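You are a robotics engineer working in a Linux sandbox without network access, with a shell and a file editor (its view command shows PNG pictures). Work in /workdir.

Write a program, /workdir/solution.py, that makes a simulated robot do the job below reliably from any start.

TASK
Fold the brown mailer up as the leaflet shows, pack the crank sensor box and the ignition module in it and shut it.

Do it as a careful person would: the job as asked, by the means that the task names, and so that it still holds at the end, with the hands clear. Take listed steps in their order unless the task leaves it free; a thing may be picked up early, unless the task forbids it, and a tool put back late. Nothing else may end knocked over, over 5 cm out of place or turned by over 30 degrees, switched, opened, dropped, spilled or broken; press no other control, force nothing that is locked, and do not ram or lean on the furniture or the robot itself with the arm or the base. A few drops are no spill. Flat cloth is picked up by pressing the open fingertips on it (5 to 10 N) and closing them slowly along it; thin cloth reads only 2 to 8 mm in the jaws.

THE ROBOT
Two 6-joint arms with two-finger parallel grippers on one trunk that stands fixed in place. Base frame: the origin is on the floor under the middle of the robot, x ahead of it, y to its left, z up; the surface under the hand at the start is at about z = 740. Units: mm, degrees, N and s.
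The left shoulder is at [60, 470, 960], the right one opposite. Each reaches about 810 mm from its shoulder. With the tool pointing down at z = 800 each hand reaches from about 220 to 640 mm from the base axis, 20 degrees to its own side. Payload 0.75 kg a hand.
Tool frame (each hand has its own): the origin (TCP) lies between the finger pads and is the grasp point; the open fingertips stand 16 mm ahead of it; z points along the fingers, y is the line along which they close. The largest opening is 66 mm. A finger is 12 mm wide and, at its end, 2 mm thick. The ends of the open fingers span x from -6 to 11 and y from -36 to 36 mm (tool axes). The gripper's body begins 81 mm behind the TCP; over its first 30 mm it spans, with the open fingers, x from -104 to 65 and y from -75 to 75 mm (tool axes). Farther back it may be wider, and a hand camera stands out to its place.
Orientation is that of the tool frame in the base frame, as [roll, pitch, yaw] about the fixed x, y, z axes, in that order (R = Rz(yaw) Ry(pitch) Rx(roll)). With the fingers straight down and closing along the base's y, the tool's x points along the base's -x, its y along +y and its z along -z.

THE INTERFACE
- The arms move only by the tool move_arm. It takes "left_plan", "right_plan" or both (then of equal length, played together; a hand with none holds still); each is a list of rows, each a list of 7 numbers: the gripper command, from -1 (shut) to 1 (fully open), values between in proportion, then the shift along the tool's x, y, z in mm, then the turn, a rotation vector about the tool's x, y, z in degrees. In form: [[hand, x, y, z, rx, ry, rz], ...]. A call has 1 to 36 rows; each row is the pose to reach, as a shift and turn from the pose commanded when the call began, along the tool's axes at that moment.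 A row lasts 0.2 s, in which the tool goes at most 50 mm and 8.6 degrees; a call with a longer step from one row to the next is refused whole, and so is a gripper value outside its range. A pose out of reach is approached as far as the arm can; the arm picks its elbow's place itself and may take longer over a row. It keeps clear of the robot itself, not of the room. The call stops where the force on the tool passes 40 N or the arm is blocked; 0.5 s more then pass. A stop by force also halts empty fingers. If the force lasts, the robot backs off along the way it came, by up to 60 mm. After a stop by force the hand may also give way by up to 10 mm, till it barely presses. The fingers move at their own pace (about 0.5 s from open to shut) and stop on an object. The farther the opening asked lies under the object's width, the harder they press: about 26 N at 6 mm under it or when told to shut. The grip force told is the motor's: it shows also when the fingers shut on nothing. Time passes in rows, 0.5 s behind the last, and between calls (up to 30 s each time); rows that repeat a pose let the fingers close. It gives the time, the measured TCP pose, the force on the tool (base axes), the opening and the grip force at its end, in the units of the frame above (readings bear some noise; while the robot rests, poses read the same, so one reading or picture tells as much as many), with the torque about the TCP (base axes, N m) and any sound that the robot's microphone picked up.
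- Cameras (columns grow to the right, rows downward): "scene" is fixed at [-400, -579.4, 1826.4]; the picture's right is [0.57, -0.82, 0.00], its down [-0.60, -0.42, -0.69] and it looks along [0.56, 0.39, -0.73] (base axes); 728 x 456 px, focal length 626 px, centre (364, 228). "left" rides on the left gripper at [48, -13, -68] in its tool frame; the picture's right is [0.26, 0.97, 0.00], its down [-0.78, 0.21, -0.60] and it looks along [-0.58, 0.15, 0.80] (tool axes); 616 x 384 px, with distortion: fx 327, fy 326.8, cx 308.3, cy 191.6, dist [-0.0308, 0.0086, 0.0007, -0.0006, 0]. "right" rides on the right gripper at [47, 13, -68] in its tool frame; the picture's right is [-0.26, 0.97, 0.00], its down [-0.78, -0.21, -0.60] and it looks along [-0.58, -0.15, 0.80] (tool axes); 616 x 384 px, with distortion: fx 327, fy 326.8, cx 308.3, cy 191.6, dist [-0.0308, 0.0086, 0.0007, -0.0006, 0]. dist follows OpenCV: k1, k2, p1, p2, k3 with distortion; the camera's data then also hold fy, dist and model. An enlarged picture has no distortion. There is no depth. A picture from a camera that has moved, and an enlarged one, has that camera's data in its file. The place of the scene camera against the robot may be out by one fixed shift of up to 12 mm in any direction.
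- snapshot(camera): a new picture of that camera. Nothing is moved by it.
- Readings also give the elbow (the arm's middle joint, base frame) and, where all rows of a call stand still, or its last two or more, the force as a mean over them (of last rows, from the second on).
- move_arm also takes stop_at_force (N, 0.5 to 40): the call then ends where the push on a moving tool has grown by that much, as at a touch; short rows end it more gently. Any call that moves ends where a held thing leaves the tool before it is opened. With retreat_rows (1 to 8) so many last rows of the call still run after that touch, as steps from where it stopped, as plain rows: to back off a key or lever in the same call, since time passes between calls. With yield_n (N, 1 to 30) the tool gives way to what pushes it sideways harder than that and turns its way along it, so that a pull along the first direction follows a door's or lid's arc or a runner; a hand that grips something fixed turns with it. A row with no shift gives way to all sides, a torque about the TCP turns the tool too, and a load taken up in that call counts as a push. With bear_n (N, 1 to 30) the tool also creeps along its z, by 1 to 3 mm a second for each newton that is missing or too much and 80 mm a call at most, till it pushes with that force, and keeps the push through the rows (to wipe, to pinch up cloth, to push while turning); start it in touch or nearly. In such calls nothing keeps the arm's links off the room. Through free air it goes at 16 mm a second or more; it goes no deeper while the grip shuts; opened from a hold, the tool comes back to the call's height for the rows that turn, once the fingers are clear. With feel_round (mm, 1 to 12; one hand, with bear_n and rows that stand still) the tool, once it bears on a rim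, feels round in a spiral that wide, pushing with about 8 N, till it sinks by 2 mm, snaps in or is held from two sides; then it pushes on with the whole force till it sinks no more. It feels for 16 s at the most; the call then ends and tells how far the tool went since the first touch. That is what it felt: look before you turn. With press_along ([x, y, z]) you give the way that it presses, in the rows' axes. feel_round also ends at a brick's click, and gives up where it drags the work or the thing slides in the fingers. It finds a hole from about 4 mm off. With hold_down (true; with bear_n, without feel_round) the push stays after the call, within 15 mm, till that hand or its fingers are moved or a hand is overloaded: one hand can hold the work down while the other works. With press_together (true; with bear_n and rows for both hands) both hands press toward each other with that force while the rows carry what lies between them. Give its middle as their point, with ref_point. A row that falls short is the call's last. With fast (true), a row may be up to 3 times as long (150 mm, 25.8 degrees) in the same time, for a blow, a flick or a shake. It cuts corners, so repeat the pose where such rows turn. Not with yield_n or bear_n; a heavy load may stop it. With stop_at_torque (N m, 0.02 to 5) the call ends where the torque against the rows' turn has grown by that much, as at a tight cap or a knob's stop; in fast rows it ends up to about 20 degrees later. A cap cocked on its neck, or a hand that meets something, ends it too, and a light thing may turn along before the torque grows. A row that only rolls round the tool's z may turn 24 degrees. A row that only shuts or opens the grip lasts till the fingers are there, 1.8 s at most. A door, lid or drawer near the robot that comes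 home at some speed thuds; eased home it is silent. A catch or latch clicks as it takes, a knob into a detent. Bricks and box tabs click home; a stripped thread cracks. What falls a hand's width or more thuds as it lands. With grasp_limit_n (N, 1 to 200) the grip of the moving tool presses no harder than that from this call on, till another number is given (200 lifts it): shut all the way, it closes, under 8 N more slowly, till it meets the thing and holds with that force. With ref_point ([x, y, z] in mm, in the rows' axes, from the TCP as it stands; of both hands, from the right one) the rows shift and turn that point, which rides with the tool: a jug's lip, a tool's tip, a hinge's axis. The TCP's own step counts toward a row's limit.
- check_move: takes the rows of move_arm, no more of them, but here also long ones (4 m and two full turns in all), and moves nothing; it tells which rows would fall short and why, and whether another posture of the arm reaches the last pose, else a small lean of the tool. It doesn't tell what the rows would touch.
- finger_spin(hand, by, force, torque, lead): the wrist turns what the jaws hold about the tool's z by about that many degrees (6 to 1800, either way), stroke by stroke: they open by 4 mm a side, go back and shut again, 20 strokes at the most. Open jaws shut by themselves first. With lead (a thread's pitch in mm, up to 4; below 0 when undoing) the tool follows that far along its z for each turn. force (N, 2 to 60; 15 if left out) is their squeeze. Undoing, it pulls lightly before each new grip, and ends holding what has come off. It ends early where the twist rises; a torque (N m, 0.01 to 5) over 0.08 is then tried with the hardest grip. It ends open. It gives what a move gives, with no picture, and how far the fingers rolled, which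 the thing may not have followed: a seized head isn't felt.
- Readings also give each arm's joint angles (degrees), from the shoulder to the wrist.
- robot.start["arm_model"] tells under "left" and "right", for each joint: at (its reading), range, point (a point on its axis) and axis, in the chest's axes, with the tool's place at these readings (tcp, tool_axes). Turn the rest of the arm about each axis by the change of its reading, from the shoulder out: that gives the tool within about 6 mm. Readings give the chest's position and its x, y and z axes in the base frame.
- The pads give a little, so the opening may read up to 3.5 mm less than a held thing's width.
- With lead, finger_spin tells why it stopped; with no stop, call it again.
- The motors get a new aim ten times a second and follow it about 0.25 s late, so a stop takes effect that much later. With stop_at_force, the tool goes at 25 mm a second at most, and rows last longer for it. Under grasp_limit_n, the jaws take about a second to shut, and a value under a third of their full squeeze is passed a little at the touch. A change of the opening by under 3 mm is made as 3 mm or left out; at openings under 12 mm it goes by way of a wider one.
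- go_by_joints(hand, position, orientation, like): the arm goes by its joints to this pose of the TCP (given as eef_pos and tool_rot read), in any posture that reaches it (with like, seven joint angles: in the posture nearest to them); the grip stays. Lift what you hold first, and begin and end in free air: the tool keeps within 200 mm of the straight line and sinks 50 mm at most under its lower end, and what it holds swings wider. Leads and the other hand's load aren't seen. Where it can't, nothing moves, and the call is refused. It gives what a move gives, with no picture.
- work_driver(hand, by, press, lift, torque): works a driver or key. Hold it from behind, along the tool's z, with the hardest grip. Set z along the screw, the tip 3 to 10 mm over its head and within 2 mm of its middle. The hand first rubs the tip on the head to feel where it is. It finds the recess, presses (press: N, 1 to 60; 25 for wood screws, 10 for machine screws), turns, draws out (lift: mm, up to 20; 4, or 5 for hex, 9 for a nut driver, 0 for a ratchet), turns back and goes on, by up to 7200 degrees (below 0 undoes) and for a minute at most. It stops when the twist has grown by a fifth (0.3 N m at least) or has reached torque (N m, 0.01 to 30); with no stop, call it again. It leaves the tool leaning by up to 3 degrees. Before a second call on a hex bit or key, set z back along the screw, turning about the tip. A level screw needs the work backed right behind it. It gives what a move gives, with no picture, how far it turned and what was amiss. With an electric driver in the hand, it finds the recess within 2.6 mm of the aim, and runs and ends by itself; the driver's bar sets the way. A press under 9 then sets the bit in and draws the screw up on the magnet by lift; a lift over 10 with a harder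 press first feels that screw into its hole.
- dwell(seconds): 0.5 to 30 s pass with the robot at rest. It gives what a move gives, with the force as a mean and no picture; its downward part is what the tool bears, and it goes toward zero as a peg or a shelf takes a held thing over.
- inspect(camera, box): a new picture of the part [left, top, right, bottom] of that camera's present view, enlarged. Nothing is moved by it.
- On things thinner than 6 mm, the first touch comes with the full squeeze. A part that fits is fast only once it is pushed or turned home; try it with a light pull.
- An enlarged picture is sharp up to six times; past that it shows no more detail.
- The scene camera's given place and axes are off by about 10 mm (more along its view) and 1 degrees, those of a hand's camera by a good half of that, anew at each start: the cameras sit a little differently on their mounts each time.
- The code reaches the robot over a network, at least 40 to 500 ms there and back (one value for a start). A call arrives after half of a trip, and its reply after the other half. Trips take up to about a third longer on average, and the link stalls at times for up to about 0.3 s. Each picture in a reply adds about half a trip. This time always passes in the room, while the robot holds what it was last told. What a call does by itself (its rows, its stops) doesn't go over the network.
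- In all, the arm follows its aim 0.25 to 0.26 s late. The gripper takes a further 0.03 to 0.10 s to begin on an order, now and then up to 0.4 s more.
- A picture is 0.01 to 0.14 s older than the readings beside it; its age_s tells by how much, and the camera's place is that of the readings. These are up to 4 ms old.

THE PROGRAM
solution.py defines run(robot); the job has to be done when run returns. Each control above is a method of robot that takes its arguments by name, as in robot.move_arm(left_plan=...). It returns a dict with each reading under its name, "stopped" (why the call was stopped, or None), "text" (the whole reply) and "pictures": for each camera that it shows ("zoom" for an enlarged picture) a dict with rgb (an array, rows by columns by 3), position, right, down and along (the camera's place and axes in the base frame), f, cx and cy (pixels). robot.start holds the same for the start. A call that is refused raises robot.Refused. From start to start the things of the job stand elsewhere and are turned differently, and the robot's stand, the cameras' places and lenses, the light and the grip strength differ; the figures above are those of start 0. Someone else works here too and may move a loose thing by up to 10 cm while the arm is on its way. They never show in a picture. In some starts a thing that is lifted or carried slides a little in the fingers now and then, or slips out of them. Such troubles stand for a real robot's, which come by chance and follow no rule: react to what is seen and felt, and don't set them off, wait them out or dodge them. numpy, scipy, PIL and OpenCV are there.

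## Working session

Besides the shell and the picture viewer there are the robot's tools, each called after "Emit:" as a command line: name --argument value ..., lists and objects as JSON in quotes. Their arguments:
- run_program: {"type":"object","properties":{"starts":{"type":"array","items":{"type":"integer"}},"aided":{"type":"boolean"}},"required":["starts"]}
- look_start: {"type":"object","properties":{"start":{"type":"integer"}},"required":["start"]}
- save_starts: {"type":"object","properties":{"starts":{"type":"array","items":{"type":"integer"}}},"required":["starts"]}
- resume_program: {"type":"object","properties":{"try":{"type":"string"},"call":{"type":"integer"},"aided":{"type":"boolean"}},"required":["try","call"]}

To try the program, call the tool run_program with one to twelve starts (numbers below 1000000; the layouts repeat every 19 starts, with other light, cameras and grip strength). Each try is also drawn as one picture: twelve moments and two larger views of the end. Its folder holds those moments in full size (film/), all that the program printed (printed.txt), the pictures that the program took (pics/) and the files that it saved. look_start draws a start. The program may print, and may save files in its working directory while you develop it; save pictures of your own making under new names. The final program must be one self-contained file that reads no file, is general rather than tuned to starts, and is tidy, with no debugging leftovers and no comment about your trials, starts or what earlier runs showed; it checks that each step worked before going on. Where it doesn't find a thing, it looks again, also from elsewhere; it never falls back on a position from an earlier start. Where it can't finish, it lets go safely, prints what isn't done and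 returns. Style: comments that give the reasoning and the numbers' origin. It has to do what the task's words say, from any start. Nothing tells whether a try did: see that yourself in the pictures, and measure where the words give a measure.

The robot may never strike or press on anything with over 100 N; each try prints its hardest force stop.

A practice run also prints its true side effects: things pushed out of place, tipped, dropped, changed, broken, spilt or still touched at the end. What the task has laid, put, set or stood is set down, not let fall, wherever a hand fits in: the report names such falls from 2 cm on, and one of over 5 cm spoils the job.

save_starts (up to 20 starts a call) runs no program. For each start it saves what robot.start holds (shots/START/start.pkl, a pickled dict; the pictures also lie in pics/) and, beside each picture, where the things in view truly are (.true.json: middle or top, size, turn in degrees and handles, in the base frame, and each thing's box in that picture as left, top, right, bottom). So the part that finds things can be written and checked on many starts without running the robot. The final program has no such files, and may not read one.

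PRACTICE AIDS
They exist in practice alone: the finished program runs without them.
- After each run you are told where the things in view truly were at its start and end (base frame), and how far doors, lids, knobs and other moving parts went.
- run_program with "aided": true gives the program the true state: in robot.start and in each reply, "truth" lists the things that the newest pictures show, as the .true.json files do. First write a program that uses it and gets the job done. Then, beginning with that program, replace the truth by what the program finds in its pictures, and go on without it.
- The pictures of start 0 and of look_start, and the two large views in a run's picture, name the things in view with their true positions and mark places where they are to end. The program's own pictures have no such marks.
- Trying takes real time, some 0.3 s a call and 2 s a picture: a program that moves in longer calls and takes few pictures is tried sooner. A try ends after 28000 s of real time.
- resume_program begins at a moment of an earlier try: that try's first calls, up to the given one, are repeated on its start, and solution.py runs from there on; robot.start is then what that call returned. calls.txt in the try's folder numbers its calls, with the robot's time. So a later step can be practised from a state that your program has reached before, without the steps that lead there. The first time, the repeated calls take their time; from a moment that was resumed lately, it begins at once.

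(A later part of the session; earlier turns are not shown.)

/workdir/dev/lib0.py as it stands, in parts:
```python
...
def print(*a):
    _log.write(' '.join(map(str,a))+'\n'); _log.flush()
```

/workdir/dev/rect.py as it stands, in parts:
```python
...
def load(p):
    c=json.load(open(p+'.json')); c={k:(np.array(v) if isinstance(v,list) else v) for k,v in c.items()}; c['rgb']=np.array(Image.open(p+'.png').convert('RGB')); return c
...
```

```bash
cd /workdir; cat dev/clear.py dev/dry.py dev/env.py dev/model.py dev/ctl.py; cat mk.sh lg.sh mont.py; cat dev/e25.py dev/e24.py
```

```text
exec(open('/workdir/dev/env.py').read()); exec(open('/workdir/dev/model.py').read())
from scipy.spatial import ConvexHull,cKDTree
from scipy.ndimage import distance_transform_edt as edt
def hull(P,step):
    P=np.array(P,float); H=ConvexHull(P); o=[]
    for s in H.simplices:
        a,b,c=P[s]; n=int(max(np.linalg.norm(b-a),np.linalg.norm(c-a),np.linalg.norm(c-b))/step)+1
        o+=[a+(b-a)*i/n+(c-a)*j/n for i in range(n+1) for j in range(n+1-i)]
    return np.unique(np.round(np.array(o)/(step/3))*(step/3),axis=0) if step>3 else np.array(o)
SEC=[(16,-1.6,8.3,0.3,1.6),(-10,-10,15,2.5,12),(-34,-19,21,4.6,23),(-52,-27,30,6,26),(-81,-17,23,5,24)]
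sec=lambda s:[(x,y,s[0]) for x in s[1:3] for y in s[3:]]
FT=hull(sec(SEC[0])+sec(SEC[1]),2.5); FB=np.vstack([hull(sec(a)+sec(b),4) for a,b in zip(SEC[1:],SEC[2:])])
box=lambda xs,ys,zs:[(x,y,z) for x in xs for y in ys for z in zs]
BODY={'rail':hull(box((-18,22),(-75,75),(-81,-106)),7),'wrist':hull(box((-28,28),(-28,28),(-106,-230)),8),
 'block':hull([(x,y,z) for x,z in[(-95,-104),(-106,-131),(-63,-147),(-55,-118),(-20,-106),(-20,-130)] for y in(-22,22)],7),
 'cam':hull([(x,y,z) for x,z in[(58,-62),(68,-80),(45,-72),(22,-100),(40,-100)] for y in(-24,24)],6)}
def parts(p,R,w):
    o=dict(BODY)
    for n,s in(('+',1),('-',-1)): o['tip'+n]=(FT+A(0,w/2,0))*A(1,s,1); o['fin'+n]=(FB+A(0,w/2,0))*A(1,s,1)
    return {k:(v-TIP)@R.T+p for k,v in o.items()}
SD={}
for n,P in PANELS.items():
    m=np.zeros((1200,1200),np.uint8); cv2.fillPoly(m,[np.int32(np.round((np.array(P[3])+(200,300))*2))],1); SD[n]=(edt(1-m)-edt(m))/2
def dist(P,n,T):
    R,t=T[n]; L=(P-t)@R; ij=np.clip(np.round((L[:,:2]+(200,300))*2).astype(int),0,1199); a=SD[n][ij[:,1],ij[:,0]]; b=np.abs(L[:,2])-1.5
    return (np.hypot(np.maximum(a,0),np.maximum(b,0))+np.minimum(np.maximum(a,b),0)).min()
def check(tag,ang,cx=390,lim=5,yaw=0,cy=0,tips=False,**hands):
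    T=placings(ang); o=''; W={}
    for h,t in hands.items():
        p,R,w=t[:3]; W[h]=parts(A(*p),R,w); q=Q(h,p,R,(cx,cy,740),yaw)
        if q is None: o+=f' {h}:REACH'
        elif (q<QLO+3).any() or (q>QHI-3).any() or abs(q[4])<12: o+=f' {h}:q{np.round(q)}'
        for k,P in W[h].items():
            if P[:,2].min()<lim+3 and k[:3]!='tip': o+=f' {k}/table {P[:,2].min():.0f}'
            Pw=P@rz(yaw).T+A(cx,cy,0); s=np.maximum(Pw[:,0]-180,Pw[:,2]-93).min()
            if s<14: o+=f' {k}/stand {s:.0f}'
            for n in PANELS:
                d=dist(P,n,T)
                if d<(lim if k[:3]!='tip' else 2 if tips else -9): o+=f' {h[0]}.{k}/{n} {d:.0f}'
    if len(W)==2:
        a,b=W.values(); tb=cKDTree(np.vstack(list(b.values()))); d,k=min((tb.query(P)[0].min(),k) for k,P in a.items())
        if d<30: o+=f' HANDS {k} {d:.0f}'
    print(tag,o)
import sys,pickle,numpy as np,os,json
src=open(sys.argv[1]).read(); g={}; exec(compile(src,sys.argv[1],'exec'),g); globals().update({k:v for k,v in g.items() if not k.startswith('__') and k!='print'})
start=int(sys.argv[2]) if len(sys.argv)>2 else 12
def hand_pts(w):
    P=[]
    for sg in(-1,1):
        for z,x0,x1,yi,yo in[(16,-1.6,8.3,0.3,1.6),(-10,-10,15,2.5,12),(-34,-19,21,4.6,23),(-52,-27,30,6,26),(-81,-17,23,5,24)]:
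            P+=[(x,sg*(w/2+y),z) for x in(x0,x1) for y in(yi,yo)]
    P+=[(x,y,z) for x in(-18,22) for y in np.linspace(-75,75,7) for z in(-81,-106)]
    P+=[(x,y,z) for x in(-25,25) for y in(-22,22) for z in(-130,-165,-200,-225)]
    P+=[(x,y,z) for x,z in[(-95,-104),(-106,-131),(-63,-147),(-55,-118)] for y in(-22,0,22)]
    P+=[(x,y,z) for x,z in[(58,-62),(68,-80),(45,-72)] for y in(-24,0,24)]
    return np.array(P,float)
class Fake:
    class Refused(Exception): pass
    def __init__(s):
        s.start=pickle.load(open(f'/workdir/shots/{start}/start.pkl','rb')); s.t=0; s.n=0; s.seen=set()
        s.q={h:qof(s.start,h) for h in SIGN}; s.c={h:s.q[h]-SAG*grav(h,s.q[h]) for h in SIGN}; s.w={h:66. for h in SIGN}
        s.start['truth']=s.truth=json.load(open(f'/workdir/shots/{start}/pics/000_scene.true.json'))['things']
    def rep(s):
        r=dict(stopped=None,text='',time=s.t,pictures={},truth=s.truth)
        for h in SIGN:
            p,R=fk(h,s.q[h]); r.update({h+'_eef_pos':list(p),h+'_tool_rot':list(to_rpy(R)),h+'_joint angles':list(np.insert(s.q[h],2,0)),h+'_ft_force':[0,0,0],h+'_gripper_width':s.w[h],h+'_gripper_force':0})
        return r
    def warn(s,k,m):
        if (k,s.n) not in s.seen: s.seen.add((k,s.n)); print(f'!! call {s.n}:',k,m)
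    def set(s,h,p,R,like=None):
        c=ik_near(h,p,R,s.c[h] if like is None else like)
        if c is None: s.warn(h+' reach',p); return
        if like is None and np.abs(c-s.c[h]).max()>25: s.warn(h+' joint jump',(s.c[h],c))
        s.c[h]=c; t=c+SAG*grav(h,c); s.q[h]=np.clip(s.q[h],t-PLAY,t+PLAY)
    def check(s):
        W={}
        for h in SIGN:
            p,R=fk(h,s.q[h]+DQ12[h]); P=W[h]=hand_pts(s.w[h])@R.T+p; P[:,2]+=max(0,740-P[[0,1,2,3,20,21,22,23],2].min())
            if P[40:,2].min()<744: s.warn(h+' body low',P[40:,2].min())
            if ((P[:,0]<188)&(P[:,2]<840)).any(): s.warn(h+' stand',P[(P[:,0]<188)&(P[:,2]<840)][0])
        d=np.linalg.norm(W['left'][:,None]-W['right'][None],axis=2)
        if d.min()<22: s.warn('hands near',(d.min().round(),np.unravel_index(d.argmin(),d.shape)))
    def move_arm(s,left_plan=None,right_plan=None,**kw):
        s.n+=1; P={h:w for h,w in(('left',left_plan),('right',right_plan)) if w}; c0={h:fk(h,s.c[h]) for h in P}
        N=len(next(iter(P.values()))); assert N<=36
        for i in range(N):
            for h in P:
                r=np.array(P[h][i]); s.set(h,c0[h][0]+c0[h][1]@r[1:4],c0[h][1]@rotv(r[4:])); s.w[h]=(r[0]+1)*33
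            s.check()
        s.t+=0.2*N+0.8; return s.rep()
    def go_by_joints(s,hand,position,orientation,like=None):
        s.n+=1; s.set(hand,A(*position),rpy(orientation),np.delete(np.array(like),2) if like else s.c[hand]); s.t+=2; s.check(); return s.rep()
    def dwell(s,seconds): s.n+=1; s.t+=seconds; return s.rep()
    def snapshot(s,camera): s.n+=1; return dict(pictures={camera:s.start['pictures'][camera]},truth=s.truth)
    def inspect(s,camera,box): s.n+=1; return dict(pictures={'zoom':s.start['pictures'][camera]},truth=s.truth)
os.makedirs('/tmp/dry',exist_ok=True); os.chdir('/tmp/dry')
g['_log']=open('log.txt','w')
def _rt(G):
    pass
def _drag(G,h,cx,cy,yaw):
    p,R,w=G.des[h]; G.Wp=A(cx,cy,740); G.WR=rz(yaw); G.go(**{h:(p,R)},step=500)
    for k in SIGN: G.resync(k)
g['SOFT']=SOFT*0
_now=g['Ctl'].now
def _shift(G,h,at,R,cx,cy,F=16):
    G.Wp=A(cx,cy,740); G.WR=rz(0)
    for k in SIGN: G.resync(k)
g['retrack']=_rt; g['drag']=_drag; g['shift']=_shift; g['place']=lambda G,cx,cy,yaw,**k:_shift(G,0,0,0,cx,cy); g['Ctl'].now=lambda s,n,default=45: {'back wall':48,'front wall':24}.get(n,20)
f=Fake(); g['run'](f); print('dry ok',f.n,'calls',round(f.t),'s')
import os; _d=os.getcwd(); os.chdir('/tmp')
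for _f in('lib0','kin','ctl','ops'): exec(open(f'/workdir/dev/{_f}.py').read().split('_log=')[0])
os.chdir(_d)
def Q(h,p,R,Wp=(349,-57.7,740),yaw=3.): 
    WR=rz(yaw); q=ik(h,A(*Wp)+WR@(A(*p)-R@TIP),WR@R); return q
def _panels():
    P={'base':(None,None,None,[(-54,-93.3),(54,-93.3),(54,93.3),(-54,93.3)]),
       'front':('base',(-54,0),(-1,0),[(-54,-89.8),(-54,89.8),(-117,89.8),(-117,10),(-110,7),(-107,0),(-110,-7),(-117,-10),(-117,-89.8)]),
       'back':('base',(54,0),(1,0),[(54,-89.8),(117,-89.8),(117,89.8),(54,89.8)]),
       'lid':('back',(117,0),(1,0),[(117,-82),(221.6,-82),(221.6,82),(117,82)]),
       'tuck':('lid',(221.6,0),(1,0),[(221.6,-77.5),(259,-77.5),(268,-75),(275,-68),(277.6,-59),(277.6,59),(275,68),(268,75),(259,77.5),(221.6,77.5)])}
    ear=[(57,89.8),(115.3,89.8),(114,115),(100,139),(61,139),(57,135)]
    for n,s in(('L',1),('R',-1)):
        m=lambda p,sx=1:[(sx*x,s*y) for x,y in p]
        P['fear'+n]=('front',(0,s*89.8),(0,s),m(ear,-1)); P['bear'+n]=('back',(0,s*89.8),(0,s),m(ear))
        P['wing'+n]=('lid',(0,s*82),(0,s),m([(120,82),(214,82),(197,135.5),(165,135.5),(147,123),(132,109),(124,97)]))
        P['outer'+n]=('base',(0,s*93.3),(0,s),m([(-55.4,93.3),(55.4,93.3),(55.4,156.3),(-55.4,156.3)]))
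        P['top'+n]=('outer'+n,(0,s*156.3),(0,s),m([(-51.5,156.3),(51.5,156.3),(51.5,162.9),(-51.5,162.9)]))
        P['inner'+n]=('top'+n,(0,s*162.9),(0,s),m([(-51.5,162.9),(51.5,162.9),(48.7,223.3),(39,223.3),(36.5,226.5),(20,226.5),(17.5,223.3),(-17.5,223.3),(-20,226.5),(-36.5,226.5),(-39,223.3),(-48.7,223.3)]))
    return P
PANELS=_panels()
def placings(ang):
    """each panel's (R,t): flat point (x,y,height over the card's middle) -> blank frame"""
    T={}
    for n,(parent,hinge,out,_) in PANELS.items():
        if parent is None: T[n]=(np.eye(3),A(0,0,1.5)); continue
        R,t=T[parent]; M=rotv(A(out[1],-out[0],0)*ang.get(n,0)); c=A(*hinge,0); T[n]=(R@M,t+R@(c-M@c))
    return T
TIP=A(3.3,0,16)
SAG=A(0,.16,.16,1.0,.5,0); SOFT=A(.5,.2,.22,1.25,.6,2.0); PLAY=A(.26,.6,.4,.1,.1,.35)
def grav(h,q):
    p,R,P,Z=fk(h,q,True)
    ms=[(0.8,(P[1]+P[2])/2+A(0,0,30),2),(0.7,(P[2]+P[3])/2,3),(0.85,P[3]+R@A(-10,0,85),6)]
    return np.array([sum(np.cross(c-P[j],A(0,0,-9.81*m))@Z[j] for m,c,k in ms if j<k)/1000 for j in range(6)])
def ik_near(h,p,R,q0):
    best=None
    for flip in(False,True):
        q=ik(h,p,R,flip)
        if q is None: return None
        if best is None or np.abs(q-q0).sum()<np.abs(best-q0).sum(): best=q
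    return best
class Ctl(Rig):
    """poses are (tip, R, opening mm) in the work frame W (blank frame), true geometry"""
    def __init__(s,robot,dq,Wp,WR):
        Rig.__init__(s,robot); s.dq=dq; s.Wp=A(*Wp); s.WR=WR
        s.o={h:np.zeros(6) for h in SIGN}; s.bias={h:np.zeros(6) for h in SIGN}; s.des={}; s.qd={}; s.was={}; s.F={h:np.zeros(3) for h in SIGN}
        for h in SIGN: s.resync(h)
    def resync(s,h):
        s.qd[h]=s.q(h); s.des[h]=(*s.tip(h),s.last[h+'_gripper_width']); s.o[h]*=0; s.bias[h]*=0; s.F[h]=np.zeros(3); s.was[h]=(s.qd[h],0)
        s.cmd[h]=fk(h,s.qd[h]-SAG*grav(h,s.qd[h]))
    def q(s,h): return ik_near(h,*s.read(h),qof(s.last,h))
    def tip(s,h):
        p,R=fk(h,s.q(h)+s.dq[h]); return s.WR.T@(p+R@TIP-s.Wp),s.WR.T@R
    def motor(s,h,p,R,q0):
        q=ik_near(h,s.Wp+s.WR@(p-R@TIP),s.WR@R,q0)
        if q is None or np.any(q<QLO) or np.any(q>QHI): raise ValueError(f'out of reach {h} {p} {q}')
        return q-s.dq[h]
    def jump(s,h,p,R):
        q=s.motor(h,A(*p),R,A(50,10,90,0,60,0)); cp,cR=fk(h,q-SAG*grav(h,q))
        s.joints(h,cp,cR,like=list(map(float,np.insert(q,2,0)))); s.o[h]=np.clip(q-SAG*grav(h,q)-s.q(h)+SAG*grav(h,q),-PLAY,PLAY); s.qd[h]=q; s.des[h]=(A(*p),R,s.des[h][2]); s.bias[h]*=0; s.was[h]=(q,0)
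    def aimq(s,h):
        q=s.qd[h]; o=s.o[h]; d=0
        if s.F[h].any():
            p,R,P,Z=fk(h,q,True); t=p+R@TIP; d=SOFT*np.array([np.cross(t-c,s.WR@s.F[h])@z for c,z in zip(P,Z)])/1000
        q0,d0=s.was.get(h,(q,d)); s.was[h]=(q,d)
        s.o[h]=o=np.clip(o+4*(q-q0)+4*(d-d0)*np.exp(-np.abs(q-q0)/0.1),-PLAY,PLAY)
        return q-SAG*grav(h,q)+o+d+s.bias[h]
    def press(s,h,F,n=2):
        F0=s.F[h]; rows=[]
        for i in range(1,n+1): s.F[h]=F0+(A(*F)-F0)*i/n; rows.append((*fk(h,s.aimq(h)),s.g[h]))
        return s.move(**{h:rows},step=49,turn=8.5)
    def go(s,left=None,right=None,step=25,turn=6,hold=0,again=2,**kw):
        P={h:([w] if isinstance(w,tuple) else w) for h,w in(('left',left),('right',right)) if w is not None}
        rows={h:[] for h in P}
        for i in range(max(map(len,P.values()))):
            nx={}; FF={}
            for h,w in P.items():
                t=tuple(w[min(i,len(w)-1)]); t+=(None,)*(4-len(t)); FF[h]=(s.F[h],s.F[h] if t[3] is None else A(*t[3])); nx[h]=tuple(c if v is None else (np.asarray(v,float) if j<2 else v) for j,(v,c) in enumerate(zip(t,s.des[h])))
            k=max(max(1,int(np.ceil(np.linalg.norm(nx[h][0]-s.des[h][0])/step)),int(np.ceil(np.linalg.norm(logr(s.des[h][1].T@nx[h][1]))/turn))) for h in P)
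            for h in P:
                a,b=s.des[h],nx[h]; w=logr(a[1].T@b[1])
                for j in range(1,k+1):
                    f=j/k; s.F[h]=FF[h][0]*(1-f)+FF[h][1]*f; q=s.motor(h,a[0]+f*(b[0]-a[0]),a[1]@rotv(w*f),s.qd[h])
                    s.qd[h]=q
                    rows[h].append((*fk(h,s.aimq(h)),(a[2]+f*(b[2]-a[2]))/33-1))
                s.des[h]=b
        r=s.move(**rows,step=49,turn=8.5,hold=hold,**kw)
        if r['stopped']:
            goal={h:(*s.des[h],s.F[h]) for h in P}
            for h in P: s.resync(h)
            if 'held thing' in r['stopped'] and again: return s.go(**goal,step=step,turn=turn,hold=hold,again=again-1,**kw)
        return r
    def err(s,h): return s.tip(h)[0]-s.des[h][0]
    def settle(s,*hs,tol=1.0,n=3):
        for i in range(n):
            rows={}
            for h in hs:
                if np.linalg.norm(s.err(h))<tol: continue
                q=s.qd[h]; e=q-s.q(h); big=np.abs(e)>A(.05,.05,.07,.15,.15,.5)
                s.bias[h]+=np.where(big,0.8*e,0)*(np.sign(e)*s.o[h]>0.9*PLAY)
                s.o[h]=np.where(big,np.sign(e)*PLAY,s.o[h])
                rows[h]=(*fk(h,q-SAG*grav(h,q)+s.o[h]+s.bias[h]),s.g[h])
            if not rows: return
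            s.move(**rows,step=49,turn=8.5,hold=1)
    def st(s,tag,hs=('left','right')):
        o=f"{tag:9s} t={s.last['time']:.0f}"
        for h in hs: o+=f" | {h[0].upper()} {s.tip(h)[0]} e={s.err(h)} F={np.round(s.WR.T@s.force(h))} w={s.last[h+'_gripper_width']:.0f}"
        print(o,s.ang())
    def now(s,n,default=45): return s.truth().get(n,{'now':default})['now']
    def ang(s):
        T=s.truth(); o=''
        for n,t in sorted(T.items()):
            if 'now' in t and abs(t['now'])>0.5: o+=' '+''.join(w[0] for w in n.split()).upper()+f"={t['now']:.0f}"
        b=T.get('brown mailer')
        if b: o=f"B{np.round(s.WR.T@(A(*b['centre'])-s.Wp)).astype(int)}/{b['yaw']+90-to_rpy(s.WR)[2]:.0f}/{b['tilt']}"+o
        return o
    def see(s,name,c=(0,0,30),half=130): return s.zoom(name,s.Wp+s.WR@A(*c),half)
def aim(az,pitch,spin=0):
    """tool z heads to azimuth az, pitch below level; spin 0: jaws close sideways, camera underneath/near side"""
    return rz(az)@ry(pitch-90)@DOWN@rz(spin)
DQ12={'left':A(.24,.02,-.06,.02,-.78,1.83),'right':A(1.14,.15,-.03,-2.1,-1.17,-.88)}

UP=A(0,0,1); Z3=A(0,0,0)
def arc(c,out,r,a,off=0):
    """point r from hinge c on a panel raised by a; off: toward its outer (under) face"""
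    a=np.radians(a); d=out*np.cos(a)+UP*np.sin(a); n=out*np.sin(a)-UP*np.cos(a); return A(*c)+r*d+off*n,d
#!/bin/bash
cd /workdir; cat dev/lib0.py dev/kin.py dev/ctl.py dev/ops.py dev/$1.py > solution.py; python3 dev/dry.py solution.py ${2:-12} $3 2>&1 | grep -v "body at table" | tail -25
#!/bin/bash
cd /workdir; cd $(ls -d runs/* | tail -1); sed -n "/${1:-.}/,\$p" log.txt | sed 's/ L[BF]E=-[0-9]*//g; s/ [A-Z]*=-\?[12]\b//g; s/ [LR][BF]E=\(89\|90\)//g; s/ [LR]OW=90//g; s/ [LR]IW=\(99\|100\)//g; s/ [LR]WT=80//g; s/  */ /g' | cut -c1-${2:-190}
import sys
from PIL import Image, ImageDraw
def mont(files,out,cols=2,scale=1.0,label=True):
    ims=[Image.open(f).convert('RGB') for f in files]
    w=int(max(i.width for i in ims)*scale); h=int(max(i.height for i in ims)*scale)
    rows=(len(ims)+cols-1)//cols
    W=Image.new('RGB',(w*cols,h*rows))
    for j,im in enumerate(ims):
        im=im.resize((int(im.width*scale),int(im.height*scale)),Image.LANCZOS)
        if label:
            d=ImageDraw.Draw(im); t=files[j].split('/')[-1][:-4]; d.rectangle([0,0,6*len(t)+4,12],fill='black'); d.text((2,0),t,fill='yellow')
        W.paste(im,(w*(j%cols),h*(j//cols)))
    W.save(out)
if __name__=='__main__':
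    mont(sys.argv[3:],'/tmp/m.png',int(sys.argv[1]),float(sys.argv[2]))
def run(robot):
    G=resume(robot,'047_start12','packed')
    hold_front(G,1); tuck(G,1); retrack(G); wing(G,1); leave_front(G,1); retrack(G); hold_front(G,-1); retrack(G); wing(G,-1); leave_front(G,-1); retrack(G); G.mark('wings'); G.see('wings',(0,0,90),150)
    hold_top(G,1,22,0,60); shut(G); unhold(G,'left',60); G.go(left=((0,200,160),),right=((-40,-200,160),)); G.snap('scene'); G.wait(10); G.st('end'); G.see('end',(0,0,60),130)
def run(robot):
    G=resume(robot,'046_start12','rollL'); G.go(left=((0,380,160),),right=((-40,-380,160),)); G.snap('left'); G.snap('right'); G.wait(.5)
    pack(G,1,'ignition module',16); G.snap('right'); G.wait(.5); pack(G,-1,'crank sensor box',12); retrack(G); G.mark('packed'); G.see('packed',(0,0,60),130)
    hold_top(G,-1); tuck(G,1); retrack(G); wing(G,1); unhold(G,'right',60); retrack(G); hold_top(G,1); retrack(G); wing(G,-1); retrack(G); G.mark('wings'); G.see('wings',(0,0,90),150)
    shut(G); unhold(G,'left',60); G.go(left=((0,200,160),),right=((-40,-200,160),)); G.snap('scene'); G.wait(10); G.st('end'); G.see('end',(0,0,60),130)
```

View /workdir/start0/pics/000_scene.png

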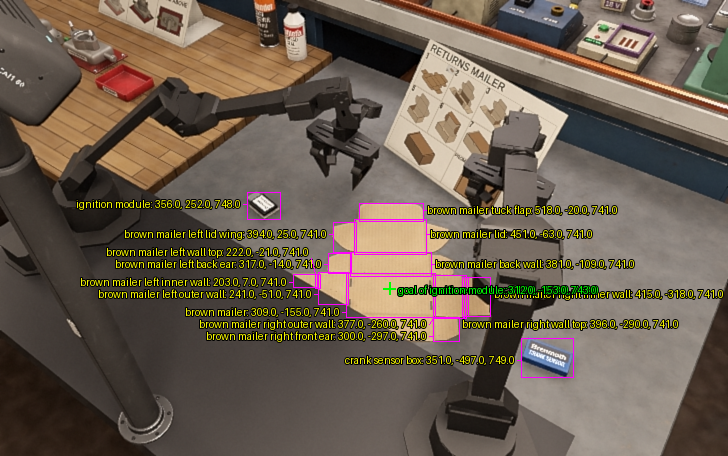

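```bash
cd /workdir; cat dev/lib0.py dev/kin.py dev/flat.py dev/a3.py; ls runs | tail -20; ls runs/050_start12 runs/050_start12/pics | head -40; cat shots/0/pics/000_scene.true.json | head -c 3000
```

```text
import numpy as np, pickle, cv2
from PIL import Image
from scipy.spatial.transform import Rotation as Rot
np.set_printoptions(precision=1,suppress=True,linewidth=200)
A=lambda *v: np.array(v,float)
unit=lambda v: np.asarray(v,float)/np.linalg.norm(v)
def rotv(v): return Rot.from_rotvec(v,degrees=True).as_matrix()
def logr(R): return Rot.from_matrix(R).as_rotvec(degrees=True)
def rpy(r): return Rot.from_euler('xyz',r,degrees=True).as_matrix()
def to_rpy(R): return Rot.from_matrix(R).as_euler('xyz',degrees=True)
def frame(z,y=None,x=None):
    z=unit(z)
    if y is not None:
        y=np.asarray(y,float); y=unit(y-z*(y@z)); x=np.cross(y,z)
    else:
        x=np.asarray(x,float); x=unit(x-z*(x@z)); y=np.cross(z,x)
    return np.column_stack([x,y,z])
DOWN=np.diag([-1.,1,-1])
class Rig:
    def __init__(s,robot):
        s.r=robot; s.last=robot.start; s.log=[]
        s.cmd={}; s.g={}
        for h in('left','right'):
            s.cmd[h]=s.read(h); s.g[h]=s.last[h+'_gripper_width']/33-1
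    def read(s,h): return A(*s.last[h+'_eef_pos']),rpy(s.last[h+'_tool_rot'])
    def force(s,h): return A(*s.last[h+'_ft_force'])
    def note(s,r):
        if 'left_eef_pos' in r: s.last=r
        return r
    def joints(s,h,p,R,like=None):
        kw={} if like is None else dict(like=like)
        s.note(s.r.go_by_joints(hand=h,position=list(map(float,p)),orientation=list(map(float,to_rpy(R))),**kw)); s.cmd[h]=(A(*p),R)
    def move(s,left=None,right=None,step=40,turn=8,hold=0,**kw):
        """each: list of (p,R,g) waypoints (None keeps), same count"""
        P={h:w for h,w in(('left',left),('right',right)) if w is not None}
        P={h:([w] if isinstance(w,tuple) else w) for h,w in P.items()}
        n=max(len(w) for w in P.values())
        cur={h:(*s.cmd[h],s.g[h]) for h in P}; rows={h:[] for h in P}
        for i in range(n):
            nx={}
            for h,w in P.items():
                t=w[min(i,len(w)-1)]; t=tuple(t)+(None,)*(3-len(t))
                nx[h]=tuple(c if v is None else (np.asarray(v,float) if j<2 else v) for j,(v,c) in enumerate(zip(t,cur[h])))
            k=max(max(1,int(np.ceil(np.linalg.norm(nx[h][0]-cur[h][0])/step)),int(np.ceil(np.linalg.norm(logr(cur[h][1].T@nx[h][1]))/turn))) for h in P)
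            for h in P:
                a,b=cur[h],nx[h]; w=logr(a[1].T@b[1])
                for j in range(1,k+1):
                    f=j/k; rows[h].append((a[0]+f*(b[0]-a[0]),a[1]@rotv(w*f),a[2]+f*(b[2]-a[2])))
            cur=nx
        for h in P: rows[h]+=[rows[h][-1]]*hold
        N=len(next(iter(rows.values())))
        for i in range(0,N,20 if N>36 else 36):
            args={}
            for h in P:
                p0,R0=s.cmd[h]; ch=rows[h][i:i+(20 if N>36 else 36)]
                args[h+'_plan']=[[float(np.clip(g,-1,1)),*map(float,R0.T@(p-p0)),*map(float,logr(R0.T@R))] for p,R,g in ch]
            r=s.note(s.r.move_arm(**args,**kw))
            for h in P:
                p,R,g=rows[h][i:i+(20 if N>36 else 36)][-1]; s.cmd[h]=(p,R); s.g[h]=g
            s.log.append(({h:s.cmd[h] for h in P},{k:v for k,v in r.items() if k not in('text','pictures')})); pickle.dump(s.log,open('moves.pkl','wb'))
            extra={k:v for k,v in r.items() if not any(t in k for t in('eef_pos','tool_rot','ft_','mean force','gripper_','joint angles','elbow','chest','time','text','truth','pictures','stopped','allow a turn','stops so far'))}
            if extra: print('   extra',extra)
            if any('out of reach' in k for k in extra): r['stopped']='short'
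            if r['stopped']:
                print('   STOP',r['stopped'])
                for h in P: s.cmd[h]=s.read(h)
                break
        return r
    def st(s,tag,hs=('left','right')):
        o=f"{tag:10s} t={s.last['time']:.0f}"
        for h in hs:
            p,R=s.read(h); o+=f" | {h[0].upper()} p={p} e={p-s.cmd[h][0]} r={logr(R@s.cmd[h][1].T)} F={s.force(h)} w={s.last[h+'_gripper_width']}"
        print(o)
    def truth(s,r=None):
        r=r or s.last
        return {t['name'].replace('brown mailer ',''):t for t in r.get('truth',[])}
    def angles(s,tag='',r=None):
        T=s.truth(r); o=''
        for n,t in sorted(T.items()):
            if 'now' in t and abs(t['now'])>0.5: o+=' '+''.join(w[0] for w in n.split()).upper()+f"={t['now']:.0f}"
        b=T.get('brown mailer')
        print(f'   [{tag}]',(b['centre'],b['yaw'],b['tilt']) if b else None,o)
    def snap(s,cam,name=None,box=None):
        r=s.r.snapshot(camera=cam) if box is None else s.r.inspect(camera=cam,box=[int(v) for v in box])
        p=r['pictures'][cam if box is None else 'zoom']
        if name:
            Image.fromarray(p['rgb']).save(name+'.png')
            pickle.dump(dict(pic=p,last={k:v for k,v in s.last.items() if k!='pictures'},truth=r.get('truth'),cmd=s.cmd),open(name+'.pkl','wb'))
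        s.lastpic=r
        return p
    def zoom(s,name,c,half):
        p=s.scene if hasattr(s,'scene') else s.r.start['pictures'].get('scene') or s.snap('scene')
        s.scene=p
        d=A(*c)-p['position']; z=d@p['along']; u=p['cx']+p['f']*(d@p['right'])/z; v=p['cy']+p['f']*(d@p['down'])/z; h=half*p['f']/z
        return s.snap('scene',name,[max(0,u-h*1.6),max(0,v-h),min(728,u+h*1.6),min(456,v+h)])
_log=open('log.txt','w')
def print(*a):
    _log.write(' '.join(map(str,a))+'\n'); _log.flush()
SIGN={'left':-1.,'right':1.}
QLO=A(-175,-104,2,-175,-105,-175); QHI=A(175,70,178,175,126,175)
def rx(a): c,s=np.cos(np.radians(a)),np.sin(np.radians(a)); return np.array([[1,0,0],[0,c,-s],[0,s,c]])
def ry(a): c,s=np.cos(np.radians(a)),np.sin(np.radians(a)); return np.array([[c,0,s],[0,1,0],[-s,0,c]])
def rz(a): c,s=np.cos(np.radians(a)),np.sin(np.radians(a)); return np.array([[c,-s,0],[s,c,0],[0,0,1]])
FLANGE=np.array([[0,0,1.],[0,1,0],[-1,0,0]])
def fk(h,q,full=False):
    s=SIGN[h]; p0=A(60,-470*s,960); R0=rz(s*q[0]); R1=R0@ry(q[1]); p1=p0+R1@A(60,0,300)
    R2=R1@ry(q[2]-90); p2=p1+R2@A(300,0,0); R3=R2@rx(s*q[3]); R4=R3@ry(q[4]); R5=R4@rx(s*q[5]); p=p2+R5@A(199.7,0,0)
    if full: return p,R5@FLANGE,[p0,p0,p1,p2,p2,p2],[s*A(0,0,1),R0[:,1],R0[:,1],s*R2[:,0],R3[:,1],s*R4[:,0]]
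    return p,R5@FLANGE
def ik(h,p,R,flip=False):
    s=SIGN[h]; w=p-199.7*R[:,2]-A(60,-470*s,960); yaw=np.degrees(np.arctan2(w[1],w[0])); r=np.hypot(w[0],w[1]); d=np.hypot(r,w[2]); L=np.hypot(60,300)
    if d>L+300-0.5: return None
    a=np.degrees(np.arccos((L*L+d*d-300**2)/(2*L*d))); b=np.degrees(np.arccos((L*L+300**2-d*d)/(600*L))); o=np.degrees(np.arctan2(60,300))
    q1=np.degrees(np.arctan2(r,w[2]))-a-o; q2=180-b+o
    M=(rz(yaw)@ry(q1+q2-90)).T@R@FLANGE.T
    q4=np.degrees(np.arccos(np.clip(M[0,0],-1,1))); q3=np.degrees(np.arctan2(M[1,0],-M[2,0])); q5=np.degrees(np.arctan2(M[0,1],M[0,2]))
    if flip: q4=-q4; q3=(q3+360)%360-180; q5=(q5+360)%360-180
    return A(s*yaw,q1,q2,s*q3,q4,s*q5)
def qof(r,h): return np.delete(np.array(r[h+'_joint angles'],float),2)
def jac(h,q):
    p,R,P,Z=fk(h,q,True); return np.array([np.r_[np.cross(z,p-o)*np.pi/180,z] for o,z in zip(P,Z)]).T
from scipy.ndimage import map_coordinates
HALF=[(-107,0),(-110,7),(-117,10),(-117,89.8),(-115.3,89.8),(-114,115),(-100,139),(-61,139),(-57,135),(-55.4,135),(-55.4,156.3),(-51.5,156.3),(-48.7,223.3),(-39,223.3),(-36.5,226.5),(-20,226.5),(-17.5,223.3),
 (17.5,223.3),(20,226.5),(36.5,226.5),(39,223.3),(48.7,223.3),(51.5,156.3),(55.4,156.3),(55.4,135),(57,135),(61,139),(100,139),(114,115),(115.3,89.8),(117,89.8),(117,82),(120,82),(124,97),(132,109),(147,123),(165,135.5),(197,135.5),(214,82),(221.6,82),(221.6,77.5),(259,77.5),(268,75),(275,68),(277.6,59),(277.6,0)]
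def outline_samples(step=4.0):
    P=np.array(HALF+[(x,-y) for x,y in HALF[-2:0:-1]],float); pts=[];nr=[]
    for a,b in zip(P,np.roll(P,-1,0)):
        L=np.linalg.norm(b-a)
        if L<9: continue
        t=(b-a)/L; k=max(1,int((L-4)/step))
        for f in (np.arange(k)+0.5)/k*(L-4)+2: pts.append(a+f*t); nr.append((-t[1],t[0]))
    return np.array(pts),np.array(nr)
OUT_P,OUT_N=outline_samples()
def campose(c): return np.array(c['position'],float),Rot.from_matrix(np.column_stack([c['right'],c['down'],c['along']])).as_matrix()
def project(c,p,R,P):
    d=(P-p)@R; z=np.maximum(d[...,2],1e-3); x=d[...,0]/z; y=d[...,1]/z
    if 'dist' in c:
        k1,k2,p1,p2,k3=c['dist']; r2=np.minimum(x*x+y*y,3); s=1+k1*r2+k2*r2*r2
        x,y=x*s+2*p1*x*y+p2*(r2+2*x*x),y*s+p1*(r2+2*y*y)+2*p2*x*y
    return np.stack([c['cx']+c['f']*x,c['cy']+c.get('fy',c['f'])*y],-1)
def samp(im,uv): return map_coordinates(im,[uv[...,1]-0.5,uv[...,0]-0.5],order=1,mode='nearest')
def fit_flat(c,p,R,reach=(40,25,15,8,5,3,3)):
    """camera pose in the blank's frame (z=0: table)"""
    rgb=cv2.GaussianBlur(c['rgb'].astype(np.float32),(0,0),0.7); H,W=rgb.shape[:2]
    lum=rgb.mean(2); tan=(rgb[...,0]-rgb[...,2])/(lum+20)
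    P=np.c_[OUT_P,np.full(len(OUT_P),3.0)]; N=np.c_[OUT_N,np.zeros(len(OUT_P))]; p0,R0=p.copy(),R.copy()
    for r in reach:
        uv=project(c,p,R,P); t=project(c,p,R,P+np.cross(N,A(0,0,1)))-uv; n=np.c_[t[:,1],-t[:,0]]; n/=np.linalg.norm(n,axis=1)[:,None]+1e-9
        n*=np.sign(((project(c,p,R,P+N)-uv)*n).sum(1))[:,None]
        s=np.arange(-r-3,r+3.1,0.5); X=uv[:,None]+s[None,:,None]*n[:,None]
        ins=(X[...,0]>1)&(X[...,0]<W-1)&(X[...,1]>1)&(X[...,1]<H-1)
        T=samp(tan,X); Lm=samp(lum,X)
        ok=ins[:,:-12]&ins[:,12:]&(T[:,:-12]>0.18)&(T[:,12:]<T[:,:-12]-0.08)&(Lm[:,12:]>45)&(Lm[:,:-12]>90)
        g=(Lm[:,4:-8]-Lm[:,8:-4])*ok; k=np.argmax(g*(1-0.3*np.abs(s[6:-6])/r),1); i=np.arange(len(k)); good=(g[i,k]>8)&(k>0)&(k<g.shape[1]-1)&(((P-p)@R)[:,2]>30)
        gg=(Lm[:,4:-8]-Lm[:,8:-4]); kk=np.clip(k,1,g.shape[1]-2); a,b,d=gg[i,kk-1],gg[i,kk],gg[i,kk+1]
        off=s[6:-6][k]+0.5*np.clip(0.5*(a-d)/np.minimum(a-2*b+d,-1e-6),-1,1)
        tgt=(uv+off[:,None]*n)[good]; ng=n[good]; Pg=P[good]
        if good.sum()<10: return None
        for it in range(4):
            f=lambda x:((project(c,p+x[:3],rotv(x[3:])@R,Pg)-tgt)*ng).sum(1)
            e=f(np.zeros(6)); J=np.column_stack([(f(np.eye(6)[j]*0.01)-e)/0.01 for j in range(6)])
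            sg=max(0.5,r/5); w=1/(1+(e/sg)**2)/sg**2; pr=A(*[1/15**2]*3,*[1/5**2]*3)*10
            Hs=J.T@(J*w[:,None]); x=-np.linalg.solve(Hs+np.diag(pr*(1 if r>5 else 0.1)),J.T@(w*e)+pr*(1 if r>5 else 0.1)*np.r_[p-p0,logr(R@R0.T)])
            p=p+x[:3]; R=rotv(x[3:])@R
    return dict(p=p,R=R,n=int((np.abs(e)<1.5).sum()),rms=float(np.sqrt(np.mean(np.minimum(e*e,4)))),H=Hs,P=Pg,tgt=tgt,nrm=ng,e=e,idx=np.where(good)[0])
def draw_flat(c,p,R,fit=None):
    im=c['rgb'].copy(); P=np.array(HALF+[(x,-y) for x,y in HALF[-2:0:-1]],float); P=np.c_[P,np.full(len(P),3.)]
    cv2.polylines(im,[np.int32((project(c,p,R,P)-0.5)*16)],True,(255,0,0),1,cv2.LINE_AA,4)
    if fit:
        for u in fit['tgt']: cv2.circle(im,(int(u[0]),int(u[1])),1,(0,200,0),-1)
    return im
for f in('lib0','kin','flat'): exec(open(f'dev/{f}.py').read())
from scipy.optimize import least_squares
np.set_printoptions(precision=2)
D=pickle.load(open('/tmp/cal.pkl','rb'))
Bp,BR=A(349,-57.7,740),rz(3.05)
def grav(h,q):
    p,R,P,Z=fk(h,q,True)
    ms=[(0.8,(P[1]+P[2])/2+A(0,0,30),2),(0.7,(P[2]+P[3])/2,3),(0.85,P[3]+R@A(-10,0,85),6)]
    return np.array([sum(np.cross(c-P[j],A(0,0,-9.81*m))@Z[j] for m,c,k in ms if j<k)/1000 for j in range(6)])
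for run in sorted({d['run'] for d in D}):
  for h in SIGN:
    S=[d for d in D if d['run']==run and d['h']==h]
    for d in S:
        d['tp'],d['tR']=A(*d['last'][h+'_eef_pos']),rpy(d['last'][h+'_tool_rot']); d['qq']=ik(h,d['tp'],d['tR']); d['g']=grav(h,d['qq'])
        cp,cR=campose(d['c']); d['mp'],d['mR']=d['tR'].T@(cp-d['tp']),d['tR'].T@cR
    mp=np.mean([d['mp'] for d in S],0); mR=Rot.from_matrix([d['mR'] for d in S]).mean().as_matrix()
    def pose(x,d):
        p,R=fk(h,d['qq']+x[:6]+x[12:18]*d['g']); return BR.T@(p+R@(mp+x[6:9])-Bp),BR.T@R@rotv(x[9:12])@mR
    for mode in(0,1):
        def res(x):
            o=[]
            for d in S:
                p,R=pose(x,d); F=d['F']; e=np.r_[p-F['p'],logr(R@F['R'].T)]
                C=np.linalg.inv(F['H'])*20+np.diag([0.5**2]*3+[0.1**2]*3); o.append(np.linalg.cholesky(np.linalg.inv(C)).T@e)
            return np.r_[np.concatenate(o),x[:6]/3,x[6:9]/3,x[9:12]/1,x[12:]/(2 if mode else 1e-4)]
        r=least_squares(res,np.zeros(18)); x=r.x
        E=[]
        for d in S:
            p,R=pose(x,d); F=d['F']; Dl=F['R']@R.T; t=BR.T@(d['tp']-Bp); E.append(np.r_[F['p']+Dl@(t-p)-t,logr(Dl)])
        E=np.array(E)
        print(run[-2:],h,mode,f'cost {r.cost:.0f} dq',x[:6],'cam',x[6:12],'g',x[12:] if mode else '','\n      rms',np.sqrt((E**2).mean(0)))
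031_start12
032_start12
033_start12
034_start12
035_start12
036_start12
037_start12
038_start12
039_start12
040_start12
041_start12
042_start12
043_start12
044_start12
045_start12
046_start12
047_start12
048_start12
049_start12
050_start12
runs/050_start12:
calls.txt
end.pkl
end.png
enter.pkl
enter.png
film
film.png
log.txt
moves.pkl
pics
printed.txt
solution.py
state_wings.pkl
wings.pkl
wings.png

runs/050_start12/pics:
375_scene.json
375_scene.png
376_scene.json
376_scene.png
434_zoom.json
434_zoom.png
450_zoom.json
450_zoom.png
461_scene.json
461_scene.png
463_zoom.json
463_zoom.png
{"time_s": 0.0, "things": [{"name": "brown mailer", "centre": [309.0, -155.0, 741.0], "size": [186.0, 108.0, 3.0], "yaw": -57.0, "tilt": 0, "foot_top_z": [740.0, 743.0], "box": [346, 273, 435, 317]}, {"name": "crank sensor box", "centre": [351.0, -497.0, 749.0], "size": [90.0, 48.0, 18.0], "yaw": -80.0, "tilt": 0, "foot_top_z": [740.0, 758.0], "box": [521, 338, 573, 377]}, {"name": "brown mailer inside", "top": [312.0, -153.0, 743.0], "size": [142.0, 81.0], "yaw": -57.0}, {"name": "ignition module", "centre": [356.0, 252.0, 748.0], "size": [80.0, 48.0, 17.0], "yaw": 79.0, "tilt": 0, "foot_top_z": [740.0, 757.0], "box": [247, 192, 280, 219]}, {"name": "brown mailer left back ear", "centre": [317.0, -14.0, 741.0], "handles": [[304.0, -1.0, 741.0]], "moves": "turns", "axis": [0.84, 0.54, 0.0], "pivot": [332.0, -33.0, 741.0], "now": 0.0, "shut_open": [90.0, 0.0], "box": [328, 253, 351, 273]}, {"name": "brown mailer left lid wing", "centre": [394.0, 25.0, 741.0], "handles": [[390.0, 50.0, 741.0]], "moves": "turns", "axis": [0.84, 0.54, 0.0], "pivot": [405.0, 5.0, 741.0], "now": 0.0, "shut_open": [90.0, 0.0], "box": [333, 222, 356, 252]}, {"name": "brown mailer back wall", "centre": [381.0, -109.0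, 741.0], "moves": "turns", "axis": [0.54, -0.84, 0.0], "pivot": [354.0, -126.0, 741.0], "now": -0.0, "shut_open": [90.0, 0.0], "box": [350, 252, 431, 276]}, {"name": "brown mailer lid", "centre": [451.0, -63.0, 741.0], "moves": "turns", "axis": [0.54, -0.84, 0.0], "pivot": [407.0, -92.0, 741.0], "now": -0.0, "shut_open": [90.0, 0.0], "box": [354, 219, 426, 254]}, {"name": "brown mailer left outer wall", "centre": [241.0, -51.0, 741.0], "moves": "turns", "axis": [0.84, 0.54, 0.0], "pivot": [258.0, -77.0, 741.0], "now": -0.0, "shut_open": [90.0, 0.0], "box": [318, 272, 348, 304]}, {"name": "brown mailer left wall top", "centre": [222.0, -21.0, 741.0], "moves": "turns", "axis": [0.84, 0.54, 0.0], "pivot": [224.0, -24.0, 741.0], "now": 0.0, "shut_open": [90.0, 0.0], "box": [315, 274, 320, 288]}, {"name": "brown mailer left inner wall", "centre": [203.0, 7.0, 741.0], "handles": [[191.0, 27.0, 741.0]], "moves": "turns", "axis": [0.84, 0.54, 0.0], "pivot": [220.0, -19.0, 741.0], "now": 0.0, "shut_open": [90.0, 0.0], "box": [293, 274, 317, 287]}, {"name": "brown mailer tuck flap", "centre": [518.0, -20.0, 741.0], "handles": [[535.0, -9.0, 741.0]], "moves": "turns", "axis": [0.54, -0.84, 0.0], "pivot": [495.0, -35.0, 741.0], "now": -0.0, "shut_open": [90.0, 0.0], "box": [359, 203, 423, 221]}, {"name": "brown mailer right inner wall", "centre": [415.0, -318.0, 741.0], "handles": [[427.0, -338.0, 741.0]], "moves": "turns", "axis": [-0.84, -0.54, 0.0], "pivot": [398.0, -292.0, 741.0], "now": 0.0, "shut_open": [90.0, 0.0], "box": [464, 277, 490, 316]}, {"name": "brown mailer right wall top", "centre": [396.0, -290.0, 741.0], "moves": "turns", "axis": [-0.84, -0.54, 0.0], "pivot": [394.0, -287.0, 741.0], "now": 0.0, "shut_open": [90.0, 0.0], "box": [462, 277, 468, 316]}, {
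```

```bash
cd /workdir; cat dev/e4.py dev/a2.py | head -60; ls runs/004_start12 | head -8; ls runs/004_start12 | wc -l; nproc; free -g | head -2
python3 - <<'E'
import json,glob
for s in range(19):
    T={}
    for f in glob.glob(f'/workdir/shots/{s}/pics/*.true.json'):
        for t in json.load(open(f))['things']: T[t['name']]=t
    o=f'{s:2d}'
    for n in('brown mailer','ignition module','crank sensor box'):
        t=T.get(n); o+=f"  {n[:5]} "+(f"{t['centre'][0]:.0f},{t['centre'][1]:.0f},{t['centre'][2]:.0f} y{t['yaw']+(90 if n[0]=='b' else 0):.0f} t{t['tilt']}" if t else '-')
    print(o,[k for k in T if not k.startswith('brown') and k not in('ignition module','crank sensor box')])
E
```

```text
def run(robot):
    G=Ctl(robot,DQ12,(349,-57.7,740),rz(3.05)); H=('right',)
    G.jump('left',(0,60,150),aim(-90,90,0)); G.jump('right',(0,-250,150),aim(90,50,90))
    G.snap('scene')
    G.go(left=((0,50,12),None,66)); G.settle('left'); G.go(left=((0,50,3),),step=5); G.press('left',(0,0,-12)); G.st('hold')
    R=aim(90,45,90); low=R[:,1]*np.sign(R[2,1])*34.5
    def st(t): G.st(t,H); print('     low tip',G.tip('right')[0]-low)
    G.go(right=(A(0,-235,10)+low,R)); G.settle('right'); st('pre'); print(G.last['right_joint angles'])
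    G.go(right=(A(0,-232,0.5)+low,),step=4); st('down')
    G.go(right=(A(0,-223,0.5)+low,),step=3); st('edge'); G.snap('right','b0')
    for f in(3,6,10):
        G.press('right',(0,f,-2)); st(f'push{f}')
    G.snap('right','b1')
    G.press('right',(0,6,0))
    for z in(2,4,7,10,15,20,30):
        G.go(right=(A(0,-93-np.sqrt(130**2-z*z),z)+low,),step=2); st(f'z{z}')
        if z in(7,20): G.snap('right',f'b2_{z}')
    G.press('right',(0,0,0)); st('nopush')
    G.go(right=(A(0,-240,30)+low,),step=5); st('off')
    G.snap('right','b3')
for f in('lib0','kin','flat'): exec(open(f'dev/{f}.py').read())
import glob,sys
out=[];ims=[]
for run in('runs/004_start12','runs/004_start31'):
    Bp,BR=A(349,-57.7,740),rz(3.05)
    for f in sorted(glob.glob(run+'/[lrs][eic]*.pkl')):
        d=pickle.load(open(f,'rb')); c=d['pic']; p,R=campose(c); p=BR.T@(p-Bp); R=BR.T@R
        F=fit_flat(c,p,R); h=f.split('/')[-1][:-6]
        if F is None: print(f,'none'); continue
        if h in SIGN:
            tp,tR=BR.T@(A(*d['last'][h+'_eef_pos'])-Bp),BR.T@rpy(d['last'][h+'_tool_rot']); D=F['R']@R.T; tp2=F['p']+D@(tp-p)
            if run.endswith('12'): print(f[-11:-4],F['n'],f"{F['rms']:.2f}",'dTCP',tp2-tp,'rot tool',tR.T@logr(D),'q',qof(d['last'],h))
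            out.append(dict(run=run,h=h,q=qof(d['last'],h),F=F,c={k:v for k,v in c.items() if k!='rgb'},last=d['last'],cmd=d['cmd'][h]))
        else: print(f,F['n'],F['rms'],F['p']-p,logr(F['R']@R.T))
        ims.append(draw_flat(c,F['p'],F['R'],F)[:384,:616])
pickle.dump(out,open('/tmp/cal.pkl','wb'))
Image.fromarray(np.vstack([np.hstack(ims[i:i+3]) for i in(0,20,40)])).resize((1386,864)).save('/tmp/m.png')
calls.txt
film
film.png
left00.pkl
left00.png
left01.pkl
left01.png
left02.pkl
84
2
               total        used        free      shared  buff/cache   available
Mem:               3           0           3           0           0           3
 0  brown 309,-155,741 y33 t0  ignit 356,252,748 y79 t0  crank 351,-497,749 y-80 t0 []
 1  brown 354,-11,741 y-7 t0  ignit 453,235,750 y-117 t1  crank 348,-336,749 y139 t0 []
 2  brown 271,-79,741 y2 t0  ignit 341,280,748 y78 t0  crank 283,-494,749 y-94 t0 []
 3  brown 356,113,741 y2 t0  ignit 381,425,748 y-135 t0  crank 495,-188,749 y-142 t0 []
 4  brown 314,37,741 y-14 t0  ignit 293,405,748 y-1 t0  crank 549,-250,749 y88 t0 []
 5  brown 270,52,741 y3 t0  ignit 398,285,748 y-151 t0  crank 347,-348,749 y85 t0 []
 6  brown 293,96,741 y26 t0  ignit 289,438,748 y-126 t0  crank 520,-202,749 y-31 t0 []
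 7  brown 355,-34,741 y9 t0  ignit 374,292,748 y-9 t0  crank 332,-392,749 y-169 t0 []
 8  brown 344,110,741 y-36 t0  ignit 366,478,748 y-14 t0  crank 400,-240,749 y130 t0 []
 9  brown 369,-103,741 y-5 t0  ignit 452,157,748 y115 t0  crank 471,-358,749 y-122 t0 []
10  brown 316,13,741 y-32 t0  ignit 440,343,748 y-143 t0  crank 344,-372,749 y-7 t0 []
11  brown 349,74,741 y-25 t0  ignit 326,415,748 y-97 t0  crank 452,-296,749 y178 t0 []
12  brown 349,-58,741 y3 t0  ignit 399,300,748 y-128 t0  crank 336,-364,749 y153 t0 []
13  brown 341,-84,741 y-9 t0  ignit 284,171,748 y-10 t0  crank 390,-412,749 y-66 t0 []
14  brown 323,3,741 y17 t0  ignit 332,370,748 y-179 t0  crank 421,-244,749 y17 t0 []
15  brown 306,-51,741 y-6 t0  ignit 339,277,748 y-137 t0  crank 462,-374,749 y-118 t0 []
16  brown 323,-103,741 y26 t0  ignit 367,175,748 y-56 t0  crank 415,-456,749 y39 t0 []
17  brown 358,65,741 y28 t0  ignit 547,296,748 y16 t0  crank 338,-290,749 y120 t0 []
18  brown 321,61,741 y-17 t0  ignit 284,323,748 y41 t0  crank 370,-220,749 y45 t0 []
```

```bash
cd /workdir; python3 mont.py 4 0.62 $(for s in 1 2 3 4 5 6 7 8 9 10 11 13; do echo shots/$s/pics/000_scene.png; done)
```

```text
(no output)
```

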